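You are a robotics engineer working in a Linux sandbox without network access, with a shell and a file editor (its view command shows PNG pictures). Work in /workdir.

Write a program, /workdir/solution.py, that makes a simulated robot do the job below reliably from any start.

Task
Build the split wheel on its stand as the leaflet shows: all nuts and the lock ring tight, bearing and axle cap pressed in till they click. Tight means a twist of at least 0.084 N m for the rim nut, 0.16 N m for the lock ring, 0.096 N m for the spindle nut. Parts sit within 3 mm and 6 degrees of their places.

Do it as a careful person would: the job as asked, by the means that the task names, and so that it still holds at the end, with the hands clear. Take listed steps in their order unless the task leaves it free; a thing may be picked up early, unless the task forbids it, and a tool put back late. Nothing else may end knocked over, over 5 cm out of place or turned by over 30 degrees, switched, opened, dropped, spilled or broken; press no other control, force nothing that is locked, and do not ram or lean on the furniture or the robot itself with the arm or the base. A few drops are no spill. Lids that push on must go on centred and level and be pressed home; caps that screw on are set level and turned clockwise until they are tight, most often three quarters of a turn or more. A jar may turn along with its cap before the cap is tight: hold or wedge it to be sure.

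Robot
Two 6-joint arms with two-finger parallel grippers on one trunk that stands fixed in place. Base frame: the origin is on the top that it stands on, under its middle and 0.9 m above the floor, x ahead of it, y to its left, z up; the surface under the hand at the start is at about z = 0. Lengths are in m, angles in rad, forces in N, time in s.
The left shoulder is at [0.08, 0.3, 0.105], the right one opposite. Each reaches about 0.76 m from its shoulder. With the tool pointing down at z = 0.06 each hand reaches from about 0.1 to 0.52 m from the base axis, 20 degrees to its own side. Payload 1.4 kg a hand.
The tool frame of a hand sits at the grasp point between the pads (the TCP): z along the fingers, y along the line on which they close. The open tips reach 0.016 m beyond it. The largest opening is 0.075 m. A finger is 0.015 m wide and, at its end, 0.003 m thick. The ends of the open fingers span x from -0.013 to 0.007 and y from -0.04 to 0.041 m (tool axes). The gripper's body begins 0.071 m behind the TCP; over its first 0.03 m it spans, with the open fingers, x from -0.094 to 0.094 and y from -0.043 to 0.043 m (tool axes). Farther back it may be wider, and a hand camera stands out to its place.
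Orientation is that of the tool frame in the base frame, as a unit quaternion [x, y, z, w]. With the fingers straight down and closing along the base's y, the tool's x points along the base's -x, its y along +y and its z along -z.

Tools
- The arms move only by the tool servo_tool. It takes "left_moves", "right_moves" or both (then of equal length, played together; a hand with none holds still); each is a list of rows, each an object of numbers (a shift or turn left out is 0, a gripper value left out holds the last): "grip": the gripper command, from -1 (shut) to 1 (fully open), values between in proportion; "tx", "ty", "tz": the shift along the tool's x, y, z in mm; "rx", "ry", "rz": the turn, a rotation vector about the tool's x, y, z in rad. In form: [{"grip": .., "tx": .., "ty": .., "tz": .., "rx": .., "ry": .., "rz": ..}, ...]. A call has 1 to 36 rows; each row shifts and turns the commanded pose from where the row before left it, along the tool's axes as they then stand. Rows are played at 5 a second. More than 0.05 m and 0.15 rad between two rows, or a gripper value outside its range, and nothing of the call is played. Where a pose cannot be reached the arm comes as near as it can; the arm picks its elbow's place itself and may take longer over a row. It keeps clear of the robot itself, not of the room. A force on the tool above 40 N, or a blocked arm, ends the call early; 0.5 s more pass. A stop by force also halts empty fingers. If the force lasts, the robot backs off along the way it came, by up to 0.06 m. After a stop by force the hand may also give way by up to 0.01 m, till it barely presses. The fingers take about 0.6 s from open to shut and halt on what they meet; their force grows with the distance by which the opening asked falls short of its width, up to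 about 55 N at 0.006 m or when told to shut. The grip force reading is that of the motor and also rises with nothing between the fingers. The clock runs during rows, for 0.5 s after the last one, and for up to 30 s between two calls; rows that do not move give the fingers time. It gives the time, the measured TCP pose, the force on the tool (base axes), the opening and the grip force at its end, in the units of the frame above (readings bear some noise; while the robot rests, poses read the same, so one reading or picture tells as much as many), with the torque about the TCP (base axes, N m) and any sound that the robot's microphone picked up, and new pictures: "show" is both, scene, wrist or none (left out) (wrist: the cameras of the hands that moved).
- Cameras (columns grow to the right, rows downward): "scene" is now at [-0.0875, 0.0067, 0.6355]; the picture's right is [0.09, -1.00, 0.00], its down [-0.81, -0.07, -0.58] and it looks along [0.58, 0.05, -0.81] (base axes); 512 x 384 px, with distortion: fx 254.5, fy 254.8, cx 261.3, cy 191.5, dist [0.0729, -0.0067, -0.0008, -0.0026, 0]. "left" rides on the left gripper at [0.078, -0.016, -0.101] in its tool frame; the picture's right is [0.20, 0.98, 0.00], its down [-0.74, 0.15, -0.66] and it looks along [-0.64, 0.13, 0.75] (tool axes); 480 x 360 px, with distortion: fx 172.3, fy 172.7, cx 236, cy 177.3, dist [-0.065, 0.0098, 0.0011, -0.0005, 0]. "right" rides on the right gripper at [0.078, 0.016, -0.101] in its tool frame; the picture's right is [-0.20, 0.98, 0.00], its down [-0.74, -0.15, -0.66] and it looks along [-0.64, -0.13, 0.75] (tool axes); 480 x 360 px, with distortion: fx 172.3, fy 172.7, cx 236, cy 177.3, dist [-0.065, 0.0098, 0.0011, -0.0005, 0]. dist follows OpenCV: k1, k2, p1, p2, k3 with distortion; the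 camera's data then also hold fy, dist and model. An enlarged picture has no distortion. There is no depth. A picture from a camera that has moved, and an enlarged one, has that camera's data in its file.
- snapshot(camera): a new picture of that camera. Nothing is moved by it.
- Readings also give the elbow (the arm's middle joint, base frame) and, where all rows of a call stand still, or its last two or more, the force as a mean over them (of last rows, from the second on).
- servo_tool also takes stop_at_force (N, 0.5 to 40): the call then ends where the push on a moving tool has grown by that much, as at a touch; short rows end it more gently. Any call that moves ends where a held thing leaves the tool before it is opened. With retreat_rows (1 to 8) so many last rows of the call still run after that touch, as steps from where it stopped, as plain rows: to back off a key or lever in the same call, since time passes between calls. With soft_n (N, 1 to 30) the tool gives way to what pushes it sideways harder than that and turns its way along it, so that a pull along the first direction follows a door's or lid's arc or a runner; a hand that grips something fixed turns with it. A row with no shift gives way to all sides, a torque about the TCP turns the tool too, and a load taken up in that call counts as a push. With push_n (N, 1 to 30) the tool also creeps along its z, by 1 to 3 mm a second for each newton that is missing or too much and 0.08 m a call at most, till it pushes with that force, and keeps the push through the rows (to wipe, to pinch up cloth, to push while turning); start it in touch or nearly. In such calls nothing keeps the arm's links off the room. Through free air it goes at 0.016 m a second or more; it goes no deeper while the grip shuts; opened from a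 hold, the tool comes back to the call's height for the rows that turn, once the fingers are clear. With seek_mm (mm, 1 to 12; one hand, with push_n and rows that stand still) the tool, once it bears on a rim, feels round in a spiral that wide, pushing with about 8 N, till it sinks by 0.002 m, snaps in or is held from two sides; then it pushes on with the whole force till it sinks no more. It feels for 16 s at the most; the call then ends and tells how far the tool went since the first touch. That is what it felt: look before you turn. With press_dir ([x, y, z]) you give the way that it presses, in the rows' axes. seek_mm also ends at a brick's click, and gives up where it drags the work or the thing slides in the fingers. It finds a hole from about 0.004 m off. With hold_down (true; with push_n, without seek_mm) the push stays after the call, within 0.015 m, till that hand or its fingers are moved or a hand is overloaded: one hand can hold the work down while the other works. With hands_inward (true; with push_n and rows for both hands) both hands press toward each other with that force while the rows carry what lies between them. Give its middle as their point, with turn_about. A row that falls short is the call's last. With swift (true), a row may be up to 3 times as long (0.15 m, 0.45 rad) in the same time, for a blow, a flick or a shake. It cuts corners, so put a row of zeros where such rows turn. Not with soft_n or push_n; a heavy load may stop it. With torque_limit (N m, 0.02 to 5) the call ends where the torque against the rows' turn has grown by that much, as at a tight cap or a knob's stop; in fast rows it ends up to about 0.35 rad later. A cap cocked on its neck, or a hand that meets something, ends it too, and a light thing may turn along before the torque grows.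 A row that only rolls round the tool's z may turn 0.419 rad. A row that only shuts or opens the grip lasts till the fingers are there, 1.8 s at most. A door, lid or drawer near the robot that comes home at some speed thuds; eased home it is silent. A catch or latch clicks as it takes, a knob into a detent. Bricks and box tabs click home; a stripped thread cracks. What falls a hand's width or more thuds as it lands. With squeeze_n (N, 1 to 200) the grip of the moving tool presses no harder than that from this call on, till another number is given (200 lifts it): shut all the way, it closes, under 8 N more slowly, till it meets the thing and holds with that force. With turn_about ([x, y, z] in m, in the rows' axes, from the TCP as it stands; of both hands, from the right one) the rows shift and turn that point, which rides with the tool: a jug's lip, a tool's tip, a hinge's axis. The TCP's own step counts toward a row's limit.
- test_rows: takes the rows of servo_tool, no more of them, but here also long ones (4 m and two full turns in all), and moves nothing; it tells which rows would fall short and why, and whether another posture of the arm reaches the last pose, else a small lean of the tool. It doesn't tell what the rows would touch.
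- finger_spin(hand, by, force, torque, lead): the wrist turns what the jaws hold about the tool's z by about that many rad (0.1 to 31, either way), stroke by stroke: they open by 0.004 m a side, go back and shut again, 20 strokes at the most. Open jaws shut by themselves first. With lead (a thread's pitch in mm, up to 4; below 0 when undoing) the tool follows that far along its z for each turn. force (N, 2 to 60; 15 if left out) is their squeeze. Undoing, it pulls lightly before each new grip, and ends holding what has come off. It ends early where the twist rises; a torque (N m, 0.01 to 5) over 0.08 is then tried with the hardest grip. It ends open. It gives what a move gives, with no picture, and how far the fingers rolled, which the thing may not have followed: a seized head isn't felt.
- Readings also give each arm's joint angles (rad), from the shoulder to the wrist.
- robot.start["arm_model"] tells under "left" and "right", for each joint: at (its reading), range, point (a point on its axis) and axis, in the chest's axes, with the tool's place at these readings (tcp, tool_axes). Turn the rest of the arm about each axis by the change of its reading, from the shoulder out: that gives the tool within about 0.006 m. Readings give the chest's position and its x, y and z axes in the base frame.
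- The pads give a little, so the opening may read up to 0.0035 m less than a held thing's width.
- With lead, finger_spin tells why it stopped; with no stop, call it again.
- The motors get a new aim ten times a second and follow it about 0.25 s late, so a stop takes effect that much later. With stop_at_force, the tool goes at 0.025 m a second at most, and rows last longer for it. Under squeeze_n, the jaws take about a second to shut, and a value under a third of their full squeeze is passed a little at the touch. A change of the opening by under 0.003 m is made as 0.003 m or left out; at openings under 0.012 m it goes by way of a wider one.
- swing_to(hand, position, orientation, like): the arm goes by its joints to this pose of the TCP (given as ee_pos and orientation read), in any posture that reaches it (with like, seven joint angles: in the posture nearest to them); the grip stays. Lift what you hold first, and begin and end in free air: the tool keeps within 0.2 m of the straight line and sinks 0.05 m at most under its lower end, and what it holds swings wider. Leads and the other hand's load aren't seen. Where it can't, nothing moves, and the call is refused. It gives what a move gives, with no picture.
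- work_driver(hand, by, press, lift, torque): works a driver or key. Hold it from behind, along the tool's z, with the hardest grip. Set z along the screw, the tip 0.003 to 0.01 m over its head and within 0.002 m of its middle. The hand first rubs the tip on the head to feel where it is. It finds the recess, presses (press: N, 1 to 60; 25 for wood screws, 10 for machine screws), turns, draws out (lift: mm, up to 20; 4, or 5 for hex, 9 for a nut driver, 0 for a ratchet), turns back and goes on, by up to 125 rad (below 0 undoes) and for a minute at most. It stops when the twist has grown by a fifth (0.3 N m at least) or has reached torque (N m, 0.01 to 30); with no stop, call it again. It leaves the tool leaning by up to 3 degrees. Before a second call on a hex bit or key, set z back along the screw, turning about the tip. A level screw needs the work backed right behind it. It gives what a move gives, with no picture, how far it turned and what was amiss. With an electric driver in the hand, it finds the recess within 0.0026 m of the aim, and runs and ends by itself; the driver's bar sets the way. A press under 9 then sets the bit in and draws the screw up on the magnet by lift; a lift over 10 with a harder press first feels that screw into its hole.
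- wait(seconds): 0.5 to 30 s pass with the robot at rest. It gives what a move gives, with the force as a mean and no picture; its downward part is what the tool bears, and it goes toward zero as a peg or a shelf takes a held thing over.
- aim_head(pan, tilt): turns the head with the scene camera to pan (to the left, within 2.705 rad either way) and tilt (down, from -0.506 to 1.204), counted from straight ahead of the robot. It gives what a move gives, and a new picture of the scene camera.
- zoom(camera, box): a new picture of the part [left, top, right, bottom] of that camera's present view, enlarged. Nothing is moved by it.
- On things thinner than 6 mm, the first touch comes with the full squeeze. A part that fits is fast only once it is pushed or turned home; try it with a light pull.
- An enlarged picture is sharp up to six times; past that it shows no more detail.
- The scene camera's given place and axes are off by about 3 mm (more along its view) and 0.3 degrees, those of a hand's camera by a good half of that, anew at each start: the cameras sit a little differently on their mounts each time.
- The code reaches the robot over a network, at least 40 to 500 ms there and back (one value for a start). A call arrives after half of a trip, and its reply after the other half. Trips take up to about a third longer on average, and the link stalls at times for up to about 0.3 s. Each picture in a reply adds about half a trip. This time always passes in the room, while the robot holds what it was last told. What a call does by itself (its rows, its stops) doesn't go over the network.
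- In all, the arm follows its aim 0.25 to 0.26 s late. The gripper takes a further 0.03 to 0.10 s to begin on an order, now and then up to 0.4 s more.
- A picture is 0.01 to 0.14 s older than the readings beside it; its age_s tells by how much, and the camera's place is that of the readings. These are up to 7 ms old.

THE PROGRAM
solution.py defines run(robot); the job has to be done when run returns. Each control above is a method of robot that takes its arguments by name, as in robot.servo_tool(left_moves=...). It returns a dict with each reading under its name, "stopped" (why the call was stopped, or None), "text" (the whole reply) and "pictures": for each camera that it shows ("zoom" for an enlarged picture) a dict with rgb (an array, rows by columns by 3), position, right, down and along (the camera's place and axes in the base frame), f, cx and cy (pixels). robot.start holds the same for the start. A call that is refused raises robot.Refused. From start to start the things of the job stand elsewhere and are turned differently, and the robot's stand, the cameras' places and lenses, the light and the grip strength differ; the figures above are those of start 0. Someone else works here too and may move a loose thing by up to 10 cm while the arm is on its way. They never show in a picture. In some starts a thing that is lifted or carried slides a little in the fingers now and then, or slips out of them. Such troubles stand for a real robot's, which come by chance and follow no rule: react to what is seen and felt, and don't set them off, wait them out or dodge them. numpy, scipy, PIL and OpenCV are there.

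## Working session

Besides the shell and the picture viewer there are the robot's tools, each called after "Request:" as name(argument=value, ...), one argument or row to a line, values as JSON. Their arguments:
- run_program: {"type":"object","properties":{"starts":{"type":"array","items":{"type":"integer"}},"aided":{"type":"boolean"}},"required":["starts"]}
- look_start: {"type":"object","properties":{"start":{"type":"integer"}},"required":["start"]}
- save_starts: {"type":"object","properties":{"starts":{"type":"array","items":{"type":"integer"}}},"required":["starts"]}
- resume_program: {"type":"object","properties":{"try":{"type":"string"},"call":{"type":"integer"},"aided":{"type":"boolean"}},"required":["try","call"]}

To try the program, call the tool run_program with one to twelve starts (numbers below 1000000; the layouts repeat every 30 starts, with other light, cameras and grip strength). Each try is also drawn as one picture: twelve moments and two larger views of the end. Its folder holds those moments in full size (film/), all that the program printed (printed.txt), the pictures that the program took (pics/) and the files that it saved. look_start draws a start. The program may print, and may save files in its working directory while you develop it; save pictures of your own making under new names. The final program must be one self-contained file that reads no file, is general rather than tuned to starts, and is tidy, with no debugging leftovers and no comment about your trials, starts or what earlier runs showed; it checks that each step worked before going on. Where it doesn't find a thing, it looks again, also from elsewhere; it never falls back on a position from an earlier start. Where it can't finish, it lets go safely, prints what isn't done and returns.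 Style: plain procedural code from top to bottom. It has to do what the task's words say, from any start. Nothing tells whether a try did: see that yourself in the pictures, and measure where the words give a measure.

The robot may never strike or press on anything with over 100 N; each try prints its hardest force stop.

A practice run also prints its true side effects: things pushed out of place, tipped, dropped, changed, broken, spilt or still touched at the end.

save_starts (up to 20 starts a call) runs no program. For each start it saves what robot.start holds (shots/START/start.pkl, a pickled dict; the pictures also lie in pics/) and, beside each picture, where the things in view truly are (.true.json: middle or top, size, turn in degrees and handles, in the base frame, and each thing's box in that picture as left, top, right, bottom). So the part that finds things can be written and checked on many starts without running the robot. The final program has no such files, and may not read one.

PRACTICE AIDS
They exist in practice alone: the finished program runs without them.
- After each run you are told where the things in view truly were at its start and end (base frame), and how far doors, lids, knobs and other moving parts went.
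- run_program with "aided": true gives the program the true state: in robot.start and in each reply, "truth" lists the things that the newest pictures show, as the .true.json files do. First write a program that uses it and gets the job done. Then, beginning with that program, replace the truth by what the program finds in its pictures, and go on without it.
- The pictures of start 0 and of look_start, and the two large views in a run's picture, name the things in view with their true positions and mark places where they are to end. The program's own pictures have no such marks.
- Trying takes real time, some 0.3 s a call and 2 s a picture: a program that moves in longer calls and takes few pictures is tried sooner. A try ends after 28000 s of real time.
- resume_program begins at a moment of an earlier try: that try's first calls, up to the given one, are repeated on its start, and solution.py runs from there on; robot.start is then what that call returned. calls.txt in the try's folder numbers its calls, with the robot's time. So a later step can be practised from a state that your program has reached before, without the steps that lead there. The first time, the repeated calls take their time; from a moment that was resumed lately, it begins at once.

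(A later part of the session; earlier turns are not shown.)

```bash
cd /workdir; ls; wc -l src/*.py; cat mk.sh; cat src/a_head.py src/b_vision.py
```

```text
ba.py
dev.py
devtail.py
dv.py
exp1.py
exp2.py
exp3.py
kin.py
mk.sh
mock.py
mont.py
pics
runs
shots
solution.py
src
src_v1
start0
trk.py
  359 src/a_head.py
  240 src/b_vision.py
  143 src/c_arm.py
  115 src/d_look.py
  233 src/e_move.py
  231 src/f_survey.py
  190 src/g_plan.py
  203 src/h_work.py
   87 src/i_fasten.py
  133 src/j_main.py
 1934 total
#!/bin/bash
# usage: mk.sh [files...]  -> solution.py = src/*.py + files
cd /workdir && cat src/*.py "$@" > solution.py && python3 -m py_compile solution.py && rm -rf __pycache__ && wc -l solution.py
"""Builds the split wheel on its stand, step by step as the leaflet shows.

The scene camera maps the kit. Each hand then calibrates itself against that map with its own
camera, and every grasp and fitting is aimed by matching models of the parts to a close picture.
Units are m and rad, except in the tables, which say what they use. A pose is a 4 x 4 matrix.
"""
from types import SimpleNamespace as Thing

import cv2
import numpy as np
from scipy.ndimage import map_coordinates
from scipy.spatial.transform import Rotation

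MM = 0.001
DEG = np.pi / 180
UP = np.array([0.0, 0.0, 1.0])
TIP = 16 * MM
PINCH = np.array([0, 0, 13]) * MM
OPENING = 75 * MM
BOARD_SIZE = np.array([217.6, 778, 9]) * MM
BOARD_COLOUR = np.array([95, 122, 138])
LEAFLET_SIZE = np.array([4, 420, 307]) * MM
LEAFLET_LEAN = 12 * DEG


class Setback(Exception):
    """A step did not work out; the message says how."""


# ---------------------------------------------------------------- the kit and the leaflet's steps

def ring(inner, outer, height, outer_bevel=0.0, inner_bevel=0.0):
    half = [(inner, inner_bevel), (inner + inner_bevel, 0), (outer - outer_bevel, 0), (outer, outer_bevel)]
    return list(dict.fromkeys(half + [(r, height - z) for r, z in half[::-1]]))


def peg(radius, height, pin):
    return [(0, 0), (radius, 0), (radius, height), (pin, height), (pin, height + 3), (0, height + 3)]


def bolt_circle(radius, count, first):
    angles = (first + np.arange(count) * 360 / count) * DEG
    return [(radius * np.cos(a), radius * np.sin(a)) for a in angles]


STUDS = bolt_circle(50, 4, 45)

# In mm and degrees. profile: the (radius, height) outline that is turned about the part's axis;
# marks: further circles (radius, height, x, y); corners: the radii of the corners of a polygon that
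# stands for the outermost wall; period: the turn after which it looks the same; sided: it has an
# upper side; shiny: its walls mirror what it lies on, so only its marks show; peg: what it rests on
# in the kit; colour: as seen beside a board of BOARD_COLOUR.
SHAPES = {
    "hub": dict(profile=[(0, 0), (25, 0), (25, 16.2), (68.8, 16.2), (68.8, 18.3), (61, 18.4), (61, 46),
                         (59.05, 50.4), (17, 50.4), (17, 93.6), (15.8, 95.2), (13.9, 95.2), (13.2, 88),
                         (9.3, 88), (9.3, 49), (5, 49), (5, 126.2), (4.4, 127.1), (0, 127.1)],
                period=90, sided=True, colour=(208, 217, 209)),
    "tyre": dict(profile=[(61.5, 2), (70, 0), (80, 0.5), (88.4, 4.8), (91.6, 12), (92, 18.5), (91.6, 25),
                          (88.4, 32.2), (80, 36.5), (70, 37), (61.5, 35)], colour=(58, 60, 55)),
    "outer rim": dict(profile=[(17.6, 0), (59, 0), (59, 6), (68.7, 6), (68.7, 9), (23, 9), (23, 19), (17.6, 19)],
                      marks=[(4.55, 9, x, y) for x, y in STUDS], period=90, sided=True, colour=(18, 92, 167)),
    "brake rotor": dict(profile=[(17.6, 0), (54.9, 0), (54.9, 2.7), (23.7, 2.7), (23.7, 9), (17.6, 9)],
                        sided=True, peg="rotor peg", colour=(174, 182, 174)),
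    "disc spacer": dict(profile=ring(17.6, 22.5, 8.1, 0.6, 0.6), colour=(212, 91, 82)),
    "axle spacer": dict(profile=ring(5.3, 9, 10, 0.4, 0.8), colour=(13, 95, 47)),
    "spacer tube": dict(profile=ring(5.7, 8, 38, 0.4, 0.6), colour=(95, 65, 16)),
    "axle cap": dict(profile=[(0, 0), (8, 0), (8.5, 0.5), (8.5, 10.9), (5.5, 14.1), (0, 14.1)],
                     sided=True, colour=(211, 178, 38)),
    "rim nut": dict(profile=ring(4.3, 6.5, 10), corners=[7.5] * 6, period=60, colour=(100, 100, 20)),
    "hub bearing": dict(profile=ring(5.2, 13, 8, 0.8, 0.5), marks=[(10.6, 8, 0, 0), (6.9, 8, 0, 0)],
                        colour=(185, 137, 93)),
    "lock ring": dict(profile=[(18.6, 0), (22.8, 0), (22.8, 9), (17.2, 9), (17.2, 1.8)],
                      corners=[24, 22.8] * 30, period=12, colour=(32, 38, 46)),
    "spindle nut": dict(profile=ring(5.3, 8.5, 9), corners=[9.8] * 6, period=60, colour=(190, 200, 193)),
    "wide washer": dict(profile=ring(5.3, 12.5, 3, 0.4, 0.8), marks=[(12.5, 2.6, 0, 0), (5.3, 2.3, 0, 0)],
                        shiny=True, peg="wide peg", colour=(154, 162, 160)),
    "rim washer": dict(profile=ring(4.3, 8.5, 2.1, 0.5, 0.5), marks=[(8.5, 1.6, 0, 0), (4.3, 1.6, 0, 0)],
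                       shiny=True, peg="washer peg", colour=(144, 149, 144)),
    "stud": dict(profile=[(0, 0), (3.9, 0), (3.9, 21.6), (3, 22.9), (0, 22.9)]),
    "rotor peg": dict(profile=peg(24, 10, 17), colour=(180, 182, 165)),
    "wide peg": dict(profile=peg(8, 9, 4.7), colour=(180, 182, 165)),
    "washer peg": dict(profile=peg(5.8, 9, 3.7), colour=(180, 182, 165)),
}

# Heights in mm over the hub's foot. seat: the part's foot on the finished wheel; gates: where the foot enters
# something tight on its way down; rest: how far over its seat the part lies till it is screwed or pressed home;
# drop: how far over its seat it is let go, where the fingers can't follow it; studs: one goes on each stud;
# pitch and twist (N m): its thread and how hard it is tightened; press: the fingers' opening for pressing it.
STEPS = [
    dict(kind="tyre", seat=18.4, gates=[50.4], drop=13),
    dict(kind="outer rim", seat=50, gates=[95.2, 73.3]),
    dict(kind="rim washer", seat=59, gates=[73.3], drop=3.5, studs=True),
    dict(kind="rim nut", seat=61, gates=[73.3], rest=4.5, studs=True, pitch=1.25, twist=0.3),
    dict(kind="disc spacer", seat=69, gates=[95.2]),
    dict(kind="brake rotor", seat=77, gates=[95.2]),
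    dict(kind="lock ring", seat=86, gates=[95.2], rest=3.6, pitch=1, twist=0.5),
    dict(kind="spacer tube", seat=49.5, gates=[127], drop=18),
    dict(kind="hub bearing", seat=88, gates=[127], rest=2, drop=6, press=16),
    dict(kind="axle spacer", seat=96, gates=[127]),
    dict(kind="wide washer", seat=106, gates=[127]),
    dict(kind="spindle nut", seat=109, gates=[127], rest=4.5, pitch=1.25, twist=0.35),
    dict(kind="axle cap", seat=118, gates=[127], rest=2, press=0),
]

# In mm. tips: how far over the part's foot the fingertips grip; across: its width there;
# aside: the grip's distance from the part's axis; squeeze (N): a limit for what a hard grip might spoil.
GRASPS = {
    "tyre": dict(tips=20, across=30.5, aside=76.7),
    "outer rim": dict(tips=10, across=46),
    "rim washer": dict(tips=-2.5, across=17),
    "rim nut": dict(tips=1.5, across=13),
    "disc spacer": dict(tips=1.2, across=44.6),
    "brake rotor": dict(tips=3.7, across=47.4),
    "lock ring": dict(tips=1.5, across=47.5),
    "spacer tube": dict(tips=29, across=15.8),
    "hub bearing": dict(tips=2, across=25.6),
    "axle spacer": dict(tips=2, across=17.8),
    "wide washer": dict(tips=-2.5, across=25),
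    "spindle nut": dict(tips=1.5, across=17),
    "axle cap": dict(tips=2.5, across=17, squeeze=30),
}


# ---------------------------------------------------------------- poses

def pose(position=(0, 0, 0), turn=(0, 0, 0)):
    """A pose from a position and a rotation vector."""
    T = np.eye(4)
    T[:3, :3] = Rotation.from_rotvec(turn).as_matrix()
    T[:3, 3] = position
    return T


def nudged(T, step):
    """T shifted by step[:3] and turned about its own origin by step[3:], both in the outer axes."""
    out = pose(T[:3, 3] + step[:3], step[3:])
    out[:3, :3] = out[:3, :3] @ T[:3, :3]
    return out


def difference(A, B):
    """The step that nudges B into A."""
    turn = Rotation.from_matrix(A[..., :3, :3] @ np.swapaxes(B[..., :3, :3], -1, -2)).as_rotvec()
    return np.concatenate([A[..., :3, 3] - B[..., :3, 3], turn], -1)


def about_z(angle):
    return pose(turn=(0, 0, angle))


def raised(T, height):
    return pose(height * UP) @ T


def inverse(T):
    return np.linalg.inv(T)


def carried(T, points):
    return points @ np.swapaxes(T[..., :3, :3], -1, -2) + T[..., None, :3, 3]


def length(v):
    return np.linalg.norm(v, axis=-1)


def unit(v):
    return v / (length(v)[..., None] + 1e-12)


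def heading(T):
    """The turn about the vertical, read from the y axis, which stays level in parts and in the tool."""
    return np.arctan2(-T[0, 1], T[1, 1])


def lean(T):
    return np.arccos(np.clip(T[2, 2], -1, 1))


def wrapped(angle, period=2 * np.pi):
    return (angle + period / 2) % period - period / 2


def spread(xy=0.0, z=0.0, tilt=0.0, yaw=0.0):
    """The covariance of a pose from its uncertainties in mm and degrees."""
    return np.diag(np.array([xy * MM, xy * MM, z * MM, tilt * DEG, tilt * DEG, yaw * DEG]) ** 2)


def grid_of(xs, ys):
    return np.stack(np.meshgrid(xs, ys, [0.0]), -1).reshape(-1, 3)


# ---------------------------------------------------------------- models of the parts and the fingers

def profile_of(kind):
    return np.array(SHAPES[kind]["profile"], float) * MM


def radius_of(kind):
    return profile_of(kind)[:, 0].max()


def height_of(kind):
    return profile_of(kind)[:, 1].max()


def period_of(kind):
    return SHAPES[kind].get("period", 0) * DEG


def flipped(kind, T):
    return T @ pose(height_of(kind) * UP, (0, np.pi, 0))


def doubt_of(part, xy, z, tilt, yaw):
    """As spread, without a turn that would not show."""
    return spread(xy, z, tilt, yaw * (period_of(part.kind) > 0 or lean(part.pose) > 30 * DEG))


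def section_of(kind):
    """The signed distance to the profile, on a grid of 0.25 mm that begins 20 mm under the foot."""
    shape = SHAPES[kind]
    if "section" not in shape:
        corners = np.array(shape["profile"], float) + [0, 20]
        filled = np.zeros((corners.max(0)[::-1] * 4 + 80).astype(int), np.uint8)
        cv2.fillPoly(filled, [np.rint(corners * 4).astype(np.int32)], 1)
        outside, inside = (cv2.distanceTransform(m, cv2.DIST_L2, 5) for m in (1 - filled, filled))
        shape["section"] = (outside - np.maximum(inside - 1, 0)) * MM / 4
    return shape["section"]


def distance_to(kind, points):
    """How far points in the part's own frame lie outside it."""
    section = section_of(kind)
    cells = np.rint(np.stack([points[..., 2] * 4000 + 80, length(points[..., :2]) * 4000], -1))
    inside = np.clip(cells, 0, np.array(section.shape) - 1).astype(int)
    return section[inside[..., 0], inside[..., 1]] + np.abs(cells - inside).max(-1) / 4000


def surface_points(kind):
    count = int(np.clip(radius_of(kind) / MM * 0.8, 12, 60))
    return np.array([(x, y, z) for r, z in profile_of(kind) for x, y in bolt_circle(r, count, 0)])


def body_points(kind, count):
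    """Points spread through the part's material."""
    rng = np.random.default_rng(0)
    points = rng.uniform((-1, -1, 0), (1, 1, 1), (200 * count, 3)) * ([radius_of(kind)] * 2 + [height_of(kind)])
    return points[distance_to(kind, points) < -0.4 * MM][:count]


def box_about(T, radius, height):
    return carried(T, np.array([(x, y, z) for x, y in bolt_circle(radius, 8, 0) for z in (0, height)]))


def solids_of(parts):
    """The (kind, pose) pairs that make up the parts."""
    return [(part.kind, part.pose) for part in parts] + [
        ("stud", part.pose @ pose(np.array([x, y, 50.4]) * MM)) for part in parts if part.kind == "hub" for x, y in STUDS]


def outline(kind, eye, spacing):
    """Points and tangents of the edges and silhouettes that face the eye, all in the part's frame."""
    shape, profile = SHAPES[kind], profile_of(kind)
    sides = np.roll(profile, -1, 0) - profile
    normals = unit(np.c_[sides[:, 1], -sides[:, 0]])
    points, tangents = [], []

    def add_circle(radius, centre, faces=None):
        angles = np.linspace(0, 2 * np.pi, int(np.clip(2 * np.pi * radius / spacing, 16, 160)), endpoint=False)
        out = np.c_[np.cos(angles), np.sin(angles), 0 * angles]
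        on = out * radius + centre
        keep = np.ones(len(on), bool)
        if faces is not None:
            a, b = (((eye - on) * (out * n[0] + UP * n[1])).sum(1) > 0 for n in faces)
            keep = (a != b) | (a & b & (faces[0] @ faces[1] < 0.5))
        points.append(on[keep])
        tangents.append(np.cross(UP, out)[keep])

    def add_line(a, b):
        count = int(np.clip(length(b - a) / spacing, 2, 20))
        points.append(np.linspace(a, b, count + 2)[1:-1])
        tangents.append(np.tile(unit(b - a), (count, 1)))

    for i, (r, z) in enumerate([] if "shiny" in shape else profile):
        before, after = normals[i - 1], normals[i]
        if r == 0 or before[0] * after[1] <= before[1] * after[0]:
            continue
        if "corners" in shape and r == profile[:, 0].max():
            radii = np.array(shape["corners"]) * MM
            corners = np.c_[radii[:, None] * bolt_circle(1, len(radii), 0), np.full(len(radii), z)]
            ends = np.roll(corners, -1, 0)
            facing = ((eye - corners) * np.cross(ends - corners, UP)).sum(1) > 0
            for k in range(len(radii)):
                if facing[k] or (eye[2] - z) * (2 * (z > 0) - 1) > 0:
                    add_line(corners[k], ends[k])
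                if z == 0 and facing[k] != facing[k - 1] and radii[k] == radii.max():
                    add_line(corners[k], corners[k] + UP * sides[i, 1])
            continue
        add_circle(r, UP * z, (before, after))
        if after[0] > 0.9999 and sides[i, 1] > 3 * MM and length(eye[:2]) > r:
            for side in (1, -1):
                angle = np.arctan2(eye[1], eye[0]) + side * np.arccos(r / length(eye[:2]))
                foot = np.array([r * np.cos(angle), r * np.sin(angle), z])
                add_line(foot, foot + UP * sides[i, 1])
    for r, z, x, y in shape.get("marks", []):
        add_circle(r * MM, np.array([x, y, z]) * MM)
    return np.vstack(points), np.vstack(tangents)


def finger_back(z):
    """The tool x of a finger's sloping edge at the tool z."""
    return np.interp(z, np.array([-60, -40, -20, 0, 16]) * MM, np.array([-94, -62, -41, -20, -5]) * MM)


def finger_thickness(z):
    return np.interp(z, np.array([-60, -20, 16]) * MM, np.array([27, 10, 3]) * MM)


def finger_ends(width):
    return np.array([(x * MM, side * (width / 2 + 1.5 * MM), TIP) for x in (7, -5) for side in (1, -1)])


def hand_points(width):
    """Points on the fingers and the palm, in the tool frame."""
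    points = [(x, y, -64 * MM) for x in np.arange(-94, 15, 9) * MM for y in np.arange(-45, 46, 9) * MM]
    for z in np.array([16, 12, 8, 3, -3, -10, -18, -26, -34, -42, -51, -60]) * MM:
        for x in np.linspace(finger_back(z), 7 * MM, int((7 * MM - finger_back(z)) / (7 * MM)) + 2):
            points += [(x, side * (width / 2 + t), z) for side in (1, -1) for t in (0, finger_thickness(z))]
    return np.array(points)


def in_fingers(points, width):
    """Which points of the tool frame lie in the fingers or the gripper's body, with a little to spare."""
    x, y, z = points[..., 0], np.abs(points[..., 1]) - width / 2, points[..., 2]
    return ((z < TIP + MM) & (x < 8 * MM) & (x > finger_back(z) - MM)
            & ((y > -0.5 * MM) | (z < -58 * MM)) & (y < finger_thickness(z) + 1.5 * MM))


def hidden(points, viewer, solids):
    """Which points the solids or the viewer's fingers hide from its camera."""
    eye = (viewer.pose @ viewer.mount)[:3, 3]
    rays, reach = unit(eye - points), length(eye - points)
    out = np.zeros(len(points), bool)
    if viewer.width is not None:
        steps = np.arange(70, 160, 1.5) * MM
        along = carried(inverse(viewer.pose), eye - steps[:, None] * rays[:, None])
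        out = (in_fingers(along, viewer.width) & (steps < reach[:, None] + MM)).any(1)
    for kind, T in solids:
        size = np.hypot(radius_of(kind), height_of(kind) / 2)
        start, way = carried(inverse(T), points), rays @ T[:3, :3]
        to_middle = UP * height_of(kind) / 2 - start
        nearest = np.clip((to_middle * way).sum(1), 0, reach)
        near = ~out & (length(to_middle - nearest[:, None] * way) < size)
        if near.any():
            steps = np.cumsum(np.minimum(0.3 * 1.15 ** np.arange(100), 2.5)) * MM
            lengths = np.maximum(nearest[near] - size, 0)[:, None] + steps[steps < 2 * size]
            out[near] = (distance_to(kind, start[near, None] + lengths[..., None] * way[near, None]) < -0.2 * MM).any(1)
    return out


# ---------------------------------------------------------------- pictures

def camera_pose(picture):
    T = pose(picture["position"])
    T[:3, :3] = Rotation.from_matrix(np.c_[picture["right"], picture["down"], picture["along"]]).as_matrix()
    return T


def view_of(picture, camera):
    """A picture without distortion, ready for matching, as taken from the given camera pose."""
    rgb = picture["rgb"].astype(np.float32)
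    return Thing(pose=camera, f=picture["f"], centre=np.array([picture["cx"], picture["cy"]]), rgb=rgb,
                 tones=np.sqrt(cv2.GaussianBlur(rgb, (0, 0), 0.8) + 10), edges=None, blurred={})


def project(view, points):
    seen = carried(inverse(view.pose), points)
    return view.centre + view.f * seen[..., :2] / np.maximum(seen[..., 2:], 1e-3)


def in_view(view, points, margin=4):
    pixels = project(view, points)
    return ((pixels > margin) & (pixels < np.array(view.rgb.shape[1::-1]) - 1 - margin)).all(-1)


def cropped(view, points):
    """The part of the view that holds the points."""
    pixels, size = project(view, points), np.array(view.rgb.shape[1::-1])
    low = np.clip(pixels.min(0) - 8, 0, size - 16).astype(int)
    high = np.clip(pixels.max(0) + 8, low + 16, size).astype(int)
    window = np.s_[low[1]:high[1], low[0]:high[0]]
    return Thing(pose=view.pose, f=view.f, centre=view.centre - low, rgb=view.rgb[window], tones=view.tones[window],
                 edges=edges_of(view)[(slice(None),) + window], blurred={})


def zoom_box(lens, camera, points, least):
    """The box of the plain picture that holds the points, at least so many pixels wide."""
    seen = carried(inverse(camera), points)
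    xy = np.clip(seen[:, :2] / np.maximum(seen[:, 2:], 1e-3), -1.6, 1.6)
    r2 = (xy ** 2).sum(1, keepdims=True)
    pixels = [lens["cx"], lens["cy"]] + lens["f"] * xy * (1 + lens["dist"][0] * r2 + lens["dist"][1] * r2 ** 2)
    size = np.array(lens["rgb"].shape[1::-1])
    low, high = np.clip(pixels.min(0), 0, size), np.clip(pixels.max(0), 0, size)
    half = size * np.clip(((high - low) / size).max(), least / size[0], 0.8) / 2
    middle = np.clip((low + high) / 2, half, size - half)
    return [int(v) for v in np.r_[middle - half, middle + half]]


def pixel_index(pixels, shape):
    return tuple(np.clip(pixels[..., k] + 0.5, 0, shape[-1 - k] - 1).astype(int) for k in (1, 0))


def edges_of(view):
    """Edge strength from 0 to 1 for each of eight directions."""
    if view.edges is None:
        gx, gy = cv2.Sobel(view.tones, -1, 1, 0) / 8, cv2.Sobel(view.tones, -1, 0, 1) / 8
        xx, xy, yy = (gx * gx).sum(2), (gx * gy).sum(2), (gy * gy).sum(2)
        strength, direction = np.sqrt(xx + yy), np.arctan2(2 * xy, xx - yy)
        crest = np.clip(2.5 * (strength / (cv2.GaussianBlur(strength, (0, 0), 2.5) + 0.01) - 0.8), 0, 1)
        weight = crest * (xx + yy) / (xx + yy + 0.2 ** 2)
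        view.edges = np.float32([weight * np.exp(4 * (np.cos(direction - k * np.pi / 4) - 1)) for k in range(8)])
    return view.edges


def edge_pixels(view, points, tangents):
    """The pixels of points on edges, and the edges' normals there."""
    pixels = project(view, points)
    along = unit(project(view, points + 0.1 * MM * tangents) - pixels)
    return pixels, along[..., ::-1] * [1, -1]


def direction_bins(normals):
    return np.rint(np.arctan2(normals[..., 1], normals[..., 0]) / (np.pi / 8)).astype(int) % 8


def edge_support(view, pixels, normals, blur):
    """The mean edge strength under rows of pixels, each in its direction."""
    if blur not in view.blurred:
        view.blurred[blur] = np.array([cv2.GaussianBlur(m, (0, 0), blur) for m in edges_of(view)])
    maps = view.blurred[blur]
    return maps[(direction_bins(normals),) + pixel_index(pixels, maps.shape)].mean(-1)


def nearest_edges(view, pixels, normals, reach):
    """How far along each normal the picture's edge lies, and whether there is one."""
    steps = np.arange(-reach - 1, reach + 1.1, 0.5)
    line = pixels[:, None] + steps[:, None] * normals[:, None]
    tones = np.stack([map_coordinates(view.tones[..., c], [line[..., 1], line[..., 0]], order=1, mode="nearest")
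                      for c in range(3)], -1)
    slope = length(tones[:, 2:] - tones[:, :-2])
    peaks = (slope[:, 1:-1] >= slope[:, :-2]) & (slope[:, 1:-1] > slope[:, 2:])
    best = np.argmax(peaks * slope[:, 1:-1] * np.exp(-(steps[2:-2] / reach) ** 2), 1) + 1
    a, b, c = (slope[np.arange(len(best)), best + k] for k in (-1, 0, 1))
    return steps[best + 1] + 0.25 * (a - c) / np.minimum(a - 2 * b + c, -1e-6), peaks.any(1) & (b > 0.12)


# ---------------------------------------------------------------- laying models on a picture

def fit_of(kind, T, doubt, free=False):
    """A pose to be fitted, with the covariance of what is expected. A free one is searched for by itself."""
    return Thing(kind=kind, pose=T, expected=T, doubt=doubt, left=doubt, free=free, match=0.0)


def viewer_at(T, doubt, arm=None):
    """The fit of what carries the camera: an arm's tool, with its fingers and load, or the camera alone."""
    viewer = fit_of(None, T, doubt)
    viewer.mount, viewer.width = (arm.mount, arm.width) if arm else (np.eye(4), None)
    viewer.load = [(arm.held.kind, arm.grip)] if arm and arm.held else []
    return viewer


def trace_edges(view, viewer, fits, others):
    """Gives each fit the points and tangents, in its own frame, of those of its edges that the view shows."""
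    view.pose = viewer.pose @ viewer.mount
    eye = view.pose[:3, 3]
    solids = solids_of(fits + others) + [(kind, viewer.pose @ grip) for kind, grip in viewer.load]
    for fit in fits:
        points, tangents = [], []
        for kind, T in solids_of([fit]):
            on, along = outline(kind, carried(inverse(T), eye[None])[0], 4 * length(T[:3, 3] - eye) / view.f)
            points.append(carried(T, on))
            tangents.append(along @ T[:3, :3].T)
        points, tangents = np.vstack(points), np.vstack(tangents)
        keep = in_view(view, points)
        if keep.any():
            keep[keep] = ~hidden(points[keep], viewer, solids)
        fit.points, fit.tangents = carried(inverse(fit.pose), points[keep]), tangents[keep] @ fit.pose[:3, :3]
        fit.count, fit.shown = keep.sum(), keep.mean()


def edges_in_place(fits):
    return (np.vstack([np.zeros((0, 3))] + [carried(fit.pose, fit.points) for fit in fits]),
            np.vstack([np.zeros((0, 3))] + [fit.tangents @ fit.pose[:3, :3].T for fit in fits]))


def pixel_motion(view, points, centre):
    """How the pixels of the points move with a step about the centre: an array of n x 2 x 6."""
    seen = carried(inverse(view.pose), points)
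    axes = view.pose[:3, :3].T
    shift = view.f / seen[:, 2, None, None] * (axes[:2] - (seen[:, :2] / seen[:, 2:])[..., None] * axes[2])
    return np.concatenate([shift, np.cross((points - centre)[:, None], shift)], -1)


def root_of(covariance):
    values, vectors = np.linalg.eigh(covariance)
    return vectors[:, values > 1e-12] * np.sqrt(values[values > 1e-12])


def search_step(view, fits, moved):
    """The step of the moved fit that best lays the fits' edges on the picture, by a random search that narrows."""
    points, tangents = edges_in_place(fits)
    root, rng = root_of(moved.doubt), np.random.default_rng(len(points))
    if len(points) < 12 or root.size == 0:
        return np.zeros(6)
    chosen = rng.permutation(len(points))[:350]
    pixels, normals = edge_pixels(view, points[chosen], tangents[chosen])
    motion = np.float32(pixel_motion(view, points[chosen], moved.pose[:3, 3]) @ root)
    effect = np.einsum("nai,naj->ij", motion, motion) / len(motion)
    mean, scatter, bins = np.zeros(len(effect)), np.eye(len(effect)), direction_bins(normals)
    for attempt in range(16):
        blur = np.sqrt(np.trace(effect @ scatter))
        if blur < 0.8:
            break
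        shrink = int(np.clip(blur / 6, 1, min(view.rgb.shape[:2]) / 8))
        maps = [cv2.resize(m, None, fx=1 / shrink, fy=1 / shrink, interpolation=cv2.INTER_AREA) for m in edges_of(view)]
        maps = np.array([cv2.GaussianBlur(m, (0, 0), max(0.2 * blur / shrink, 0.6)) for m in maps])
        tries = np.float32(rng.multivariate_normal(mean, scatter, 1200 if attempt else 5000))
        u, v = (np.clip((pixels[:, k] + 0.5 + tries @ motion[:, k].T) / shrink, 0, maps.shape[2 - k] - 1).astype(int)
                for k in (0, 1))
        score = np.log(maps[bins, v, u].mean(1) + 1e-4) - 0.006 * (tries ** 2).sum(1)
        elite = tries[np.argsort(-score)[:45]]
        mean, scatter = elite.mean(0), 0.2 * scatter + 0.9 * np.atleast_2d(np.cov(elite.T))
    return root @ mean


def search_turn(view, fit):
    """The turn about the fit's own axis that best lays its holes, studs and corners on the picture."""
    doubt = np.sqrt(fit.pose[:3, 2] @ fit.doubt[3:, 3:] @ fit.pose[:3, 2])
    telling = np.abs((unit(np.cross(UP, fit.points)) * fit.tangents).sum(1)) < 0.999
    if telling.sum() < 8 or doubt < 1.2 * DEG:
        return 0.0
    angles = np.linspace(-1, 1, 91) * min(3 * doubt, period_of(fit.kind) / 2)
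    turned = np.array([fit.pose @ about_z(angle) for angle in angles])
    edges = edge_pixels(view, carried(turned, fit.points[telling]),
                        fit.tangents[telling] @ np.swapaxes(turned[:, :3, :3], 1, 2))
    return angles[np.argmax(edge_support(view, *edges, 1.2) * np.exp(-0.02 * (angles / doubt) ** 2))]


def refine(view, viewer, fits, reaches):
    """Draws the viewer and the fits to the nearest edges, looking so many pixels far in each round.

    Leaves in each its pose and remaining covariance, and in each fit the share of its edges that matched.
    """
    fits = [fit for fit in fits if len(fit.points)]
    movers = [viewer] + fits
    roots = [root_of(m.doubt) for m in movers]
    ends = np.cumsum([0] + [root.shape[1] for root in roots])
    columns = [slice(a, b) for a, b in zip(ends, ends[1:])]
    owner = np.repeat(np.arange(1, len(movers)), [len(fit.points) for fit in fits])
    for reach in reaches if fits else ():
        points, tangents = edges_in_place(fits)
        pixels, normals = edge_pixels(view, points, tangents)
        offsets, found = nearest_edges(view, pixels, normals, reach)
        found &= in_view(view, points, 2)
        rows, pull = np.zeros((len(points), ends[-1])), np.zeros(ends[-1])
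        for k, (m, root, column) in enumerate(zip(movers, roots, columns)):
            own, sign = (owner > 0, -1) if m is viewer else (owner == k, 1)
            motion = pixel_motion(view, points[own], m.pose[:3, 3])
            rows[own, column] = sign * np.einsum("na,nai->ni", normals[own], motion) @ root
            pull[column] = np.linalg.lstsq(root, difference(m.expected, m.pose), rcond=None)[0]
        change = np.zeros(ends[-1])
        for scale in reach / np.array([1.5, 2.5, 3.0]):
            weights = found / (1 + ((offsets - rows @ change) / scale) ** 2) ** 2 / 1.5 ** 2
            remaining = np.linalg.inv(rows.T @ (rows * weights[:, None]) + np.eye(ends[-1]))
            change = remaining @ (rows.T @ (weights * offsets) + pull)
        for m, root, column in zip(movers, roots, columns):
            m.pose, m.left = nudged(m.pose, root @ change[column]), root @ remaining[column, column] @ root.T
        matched = found & (np.abs(offsets - rows @ change) < 1.0)
        for k, fit in enumerate(fits, 1):
            fit.match = matched[owner == k].mean()
        view.pose = viewer.pose @ viewer.mount


def lay_on(view, viewer, fits, others):
    """Fits the viewer and the fits to the view, coarsely and then finely. The others only hide things."""
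    trace_edges(view, viewer, fits, others)
    free, landmarks = [fit for fit in fits if fit.free], [fit for fit in fits if not fit.free]
    enough = sum(fit.count for fit in landmarks) > 150
    viewer.pose = nudged(viewer.pose, -search_step(view, landmarks if enough else fits, viewer))
    view.pose = viewer.pose @ viewer.mount
    for fit in free:
        fit.pose = nudged(fit.pose, search_step(view, [fit], fit))
    trace_edges(view, viewer, fits, others)
    refine(view, viewer, fits, (4, 3))
    for fit in free:
        fit.pose = fit.pose @ about_z(search_turn(view, fit))
    trace_edges(view, viewer, fits, others)
    refine(view, viewer, fits, (2.5, 2, 2))
```

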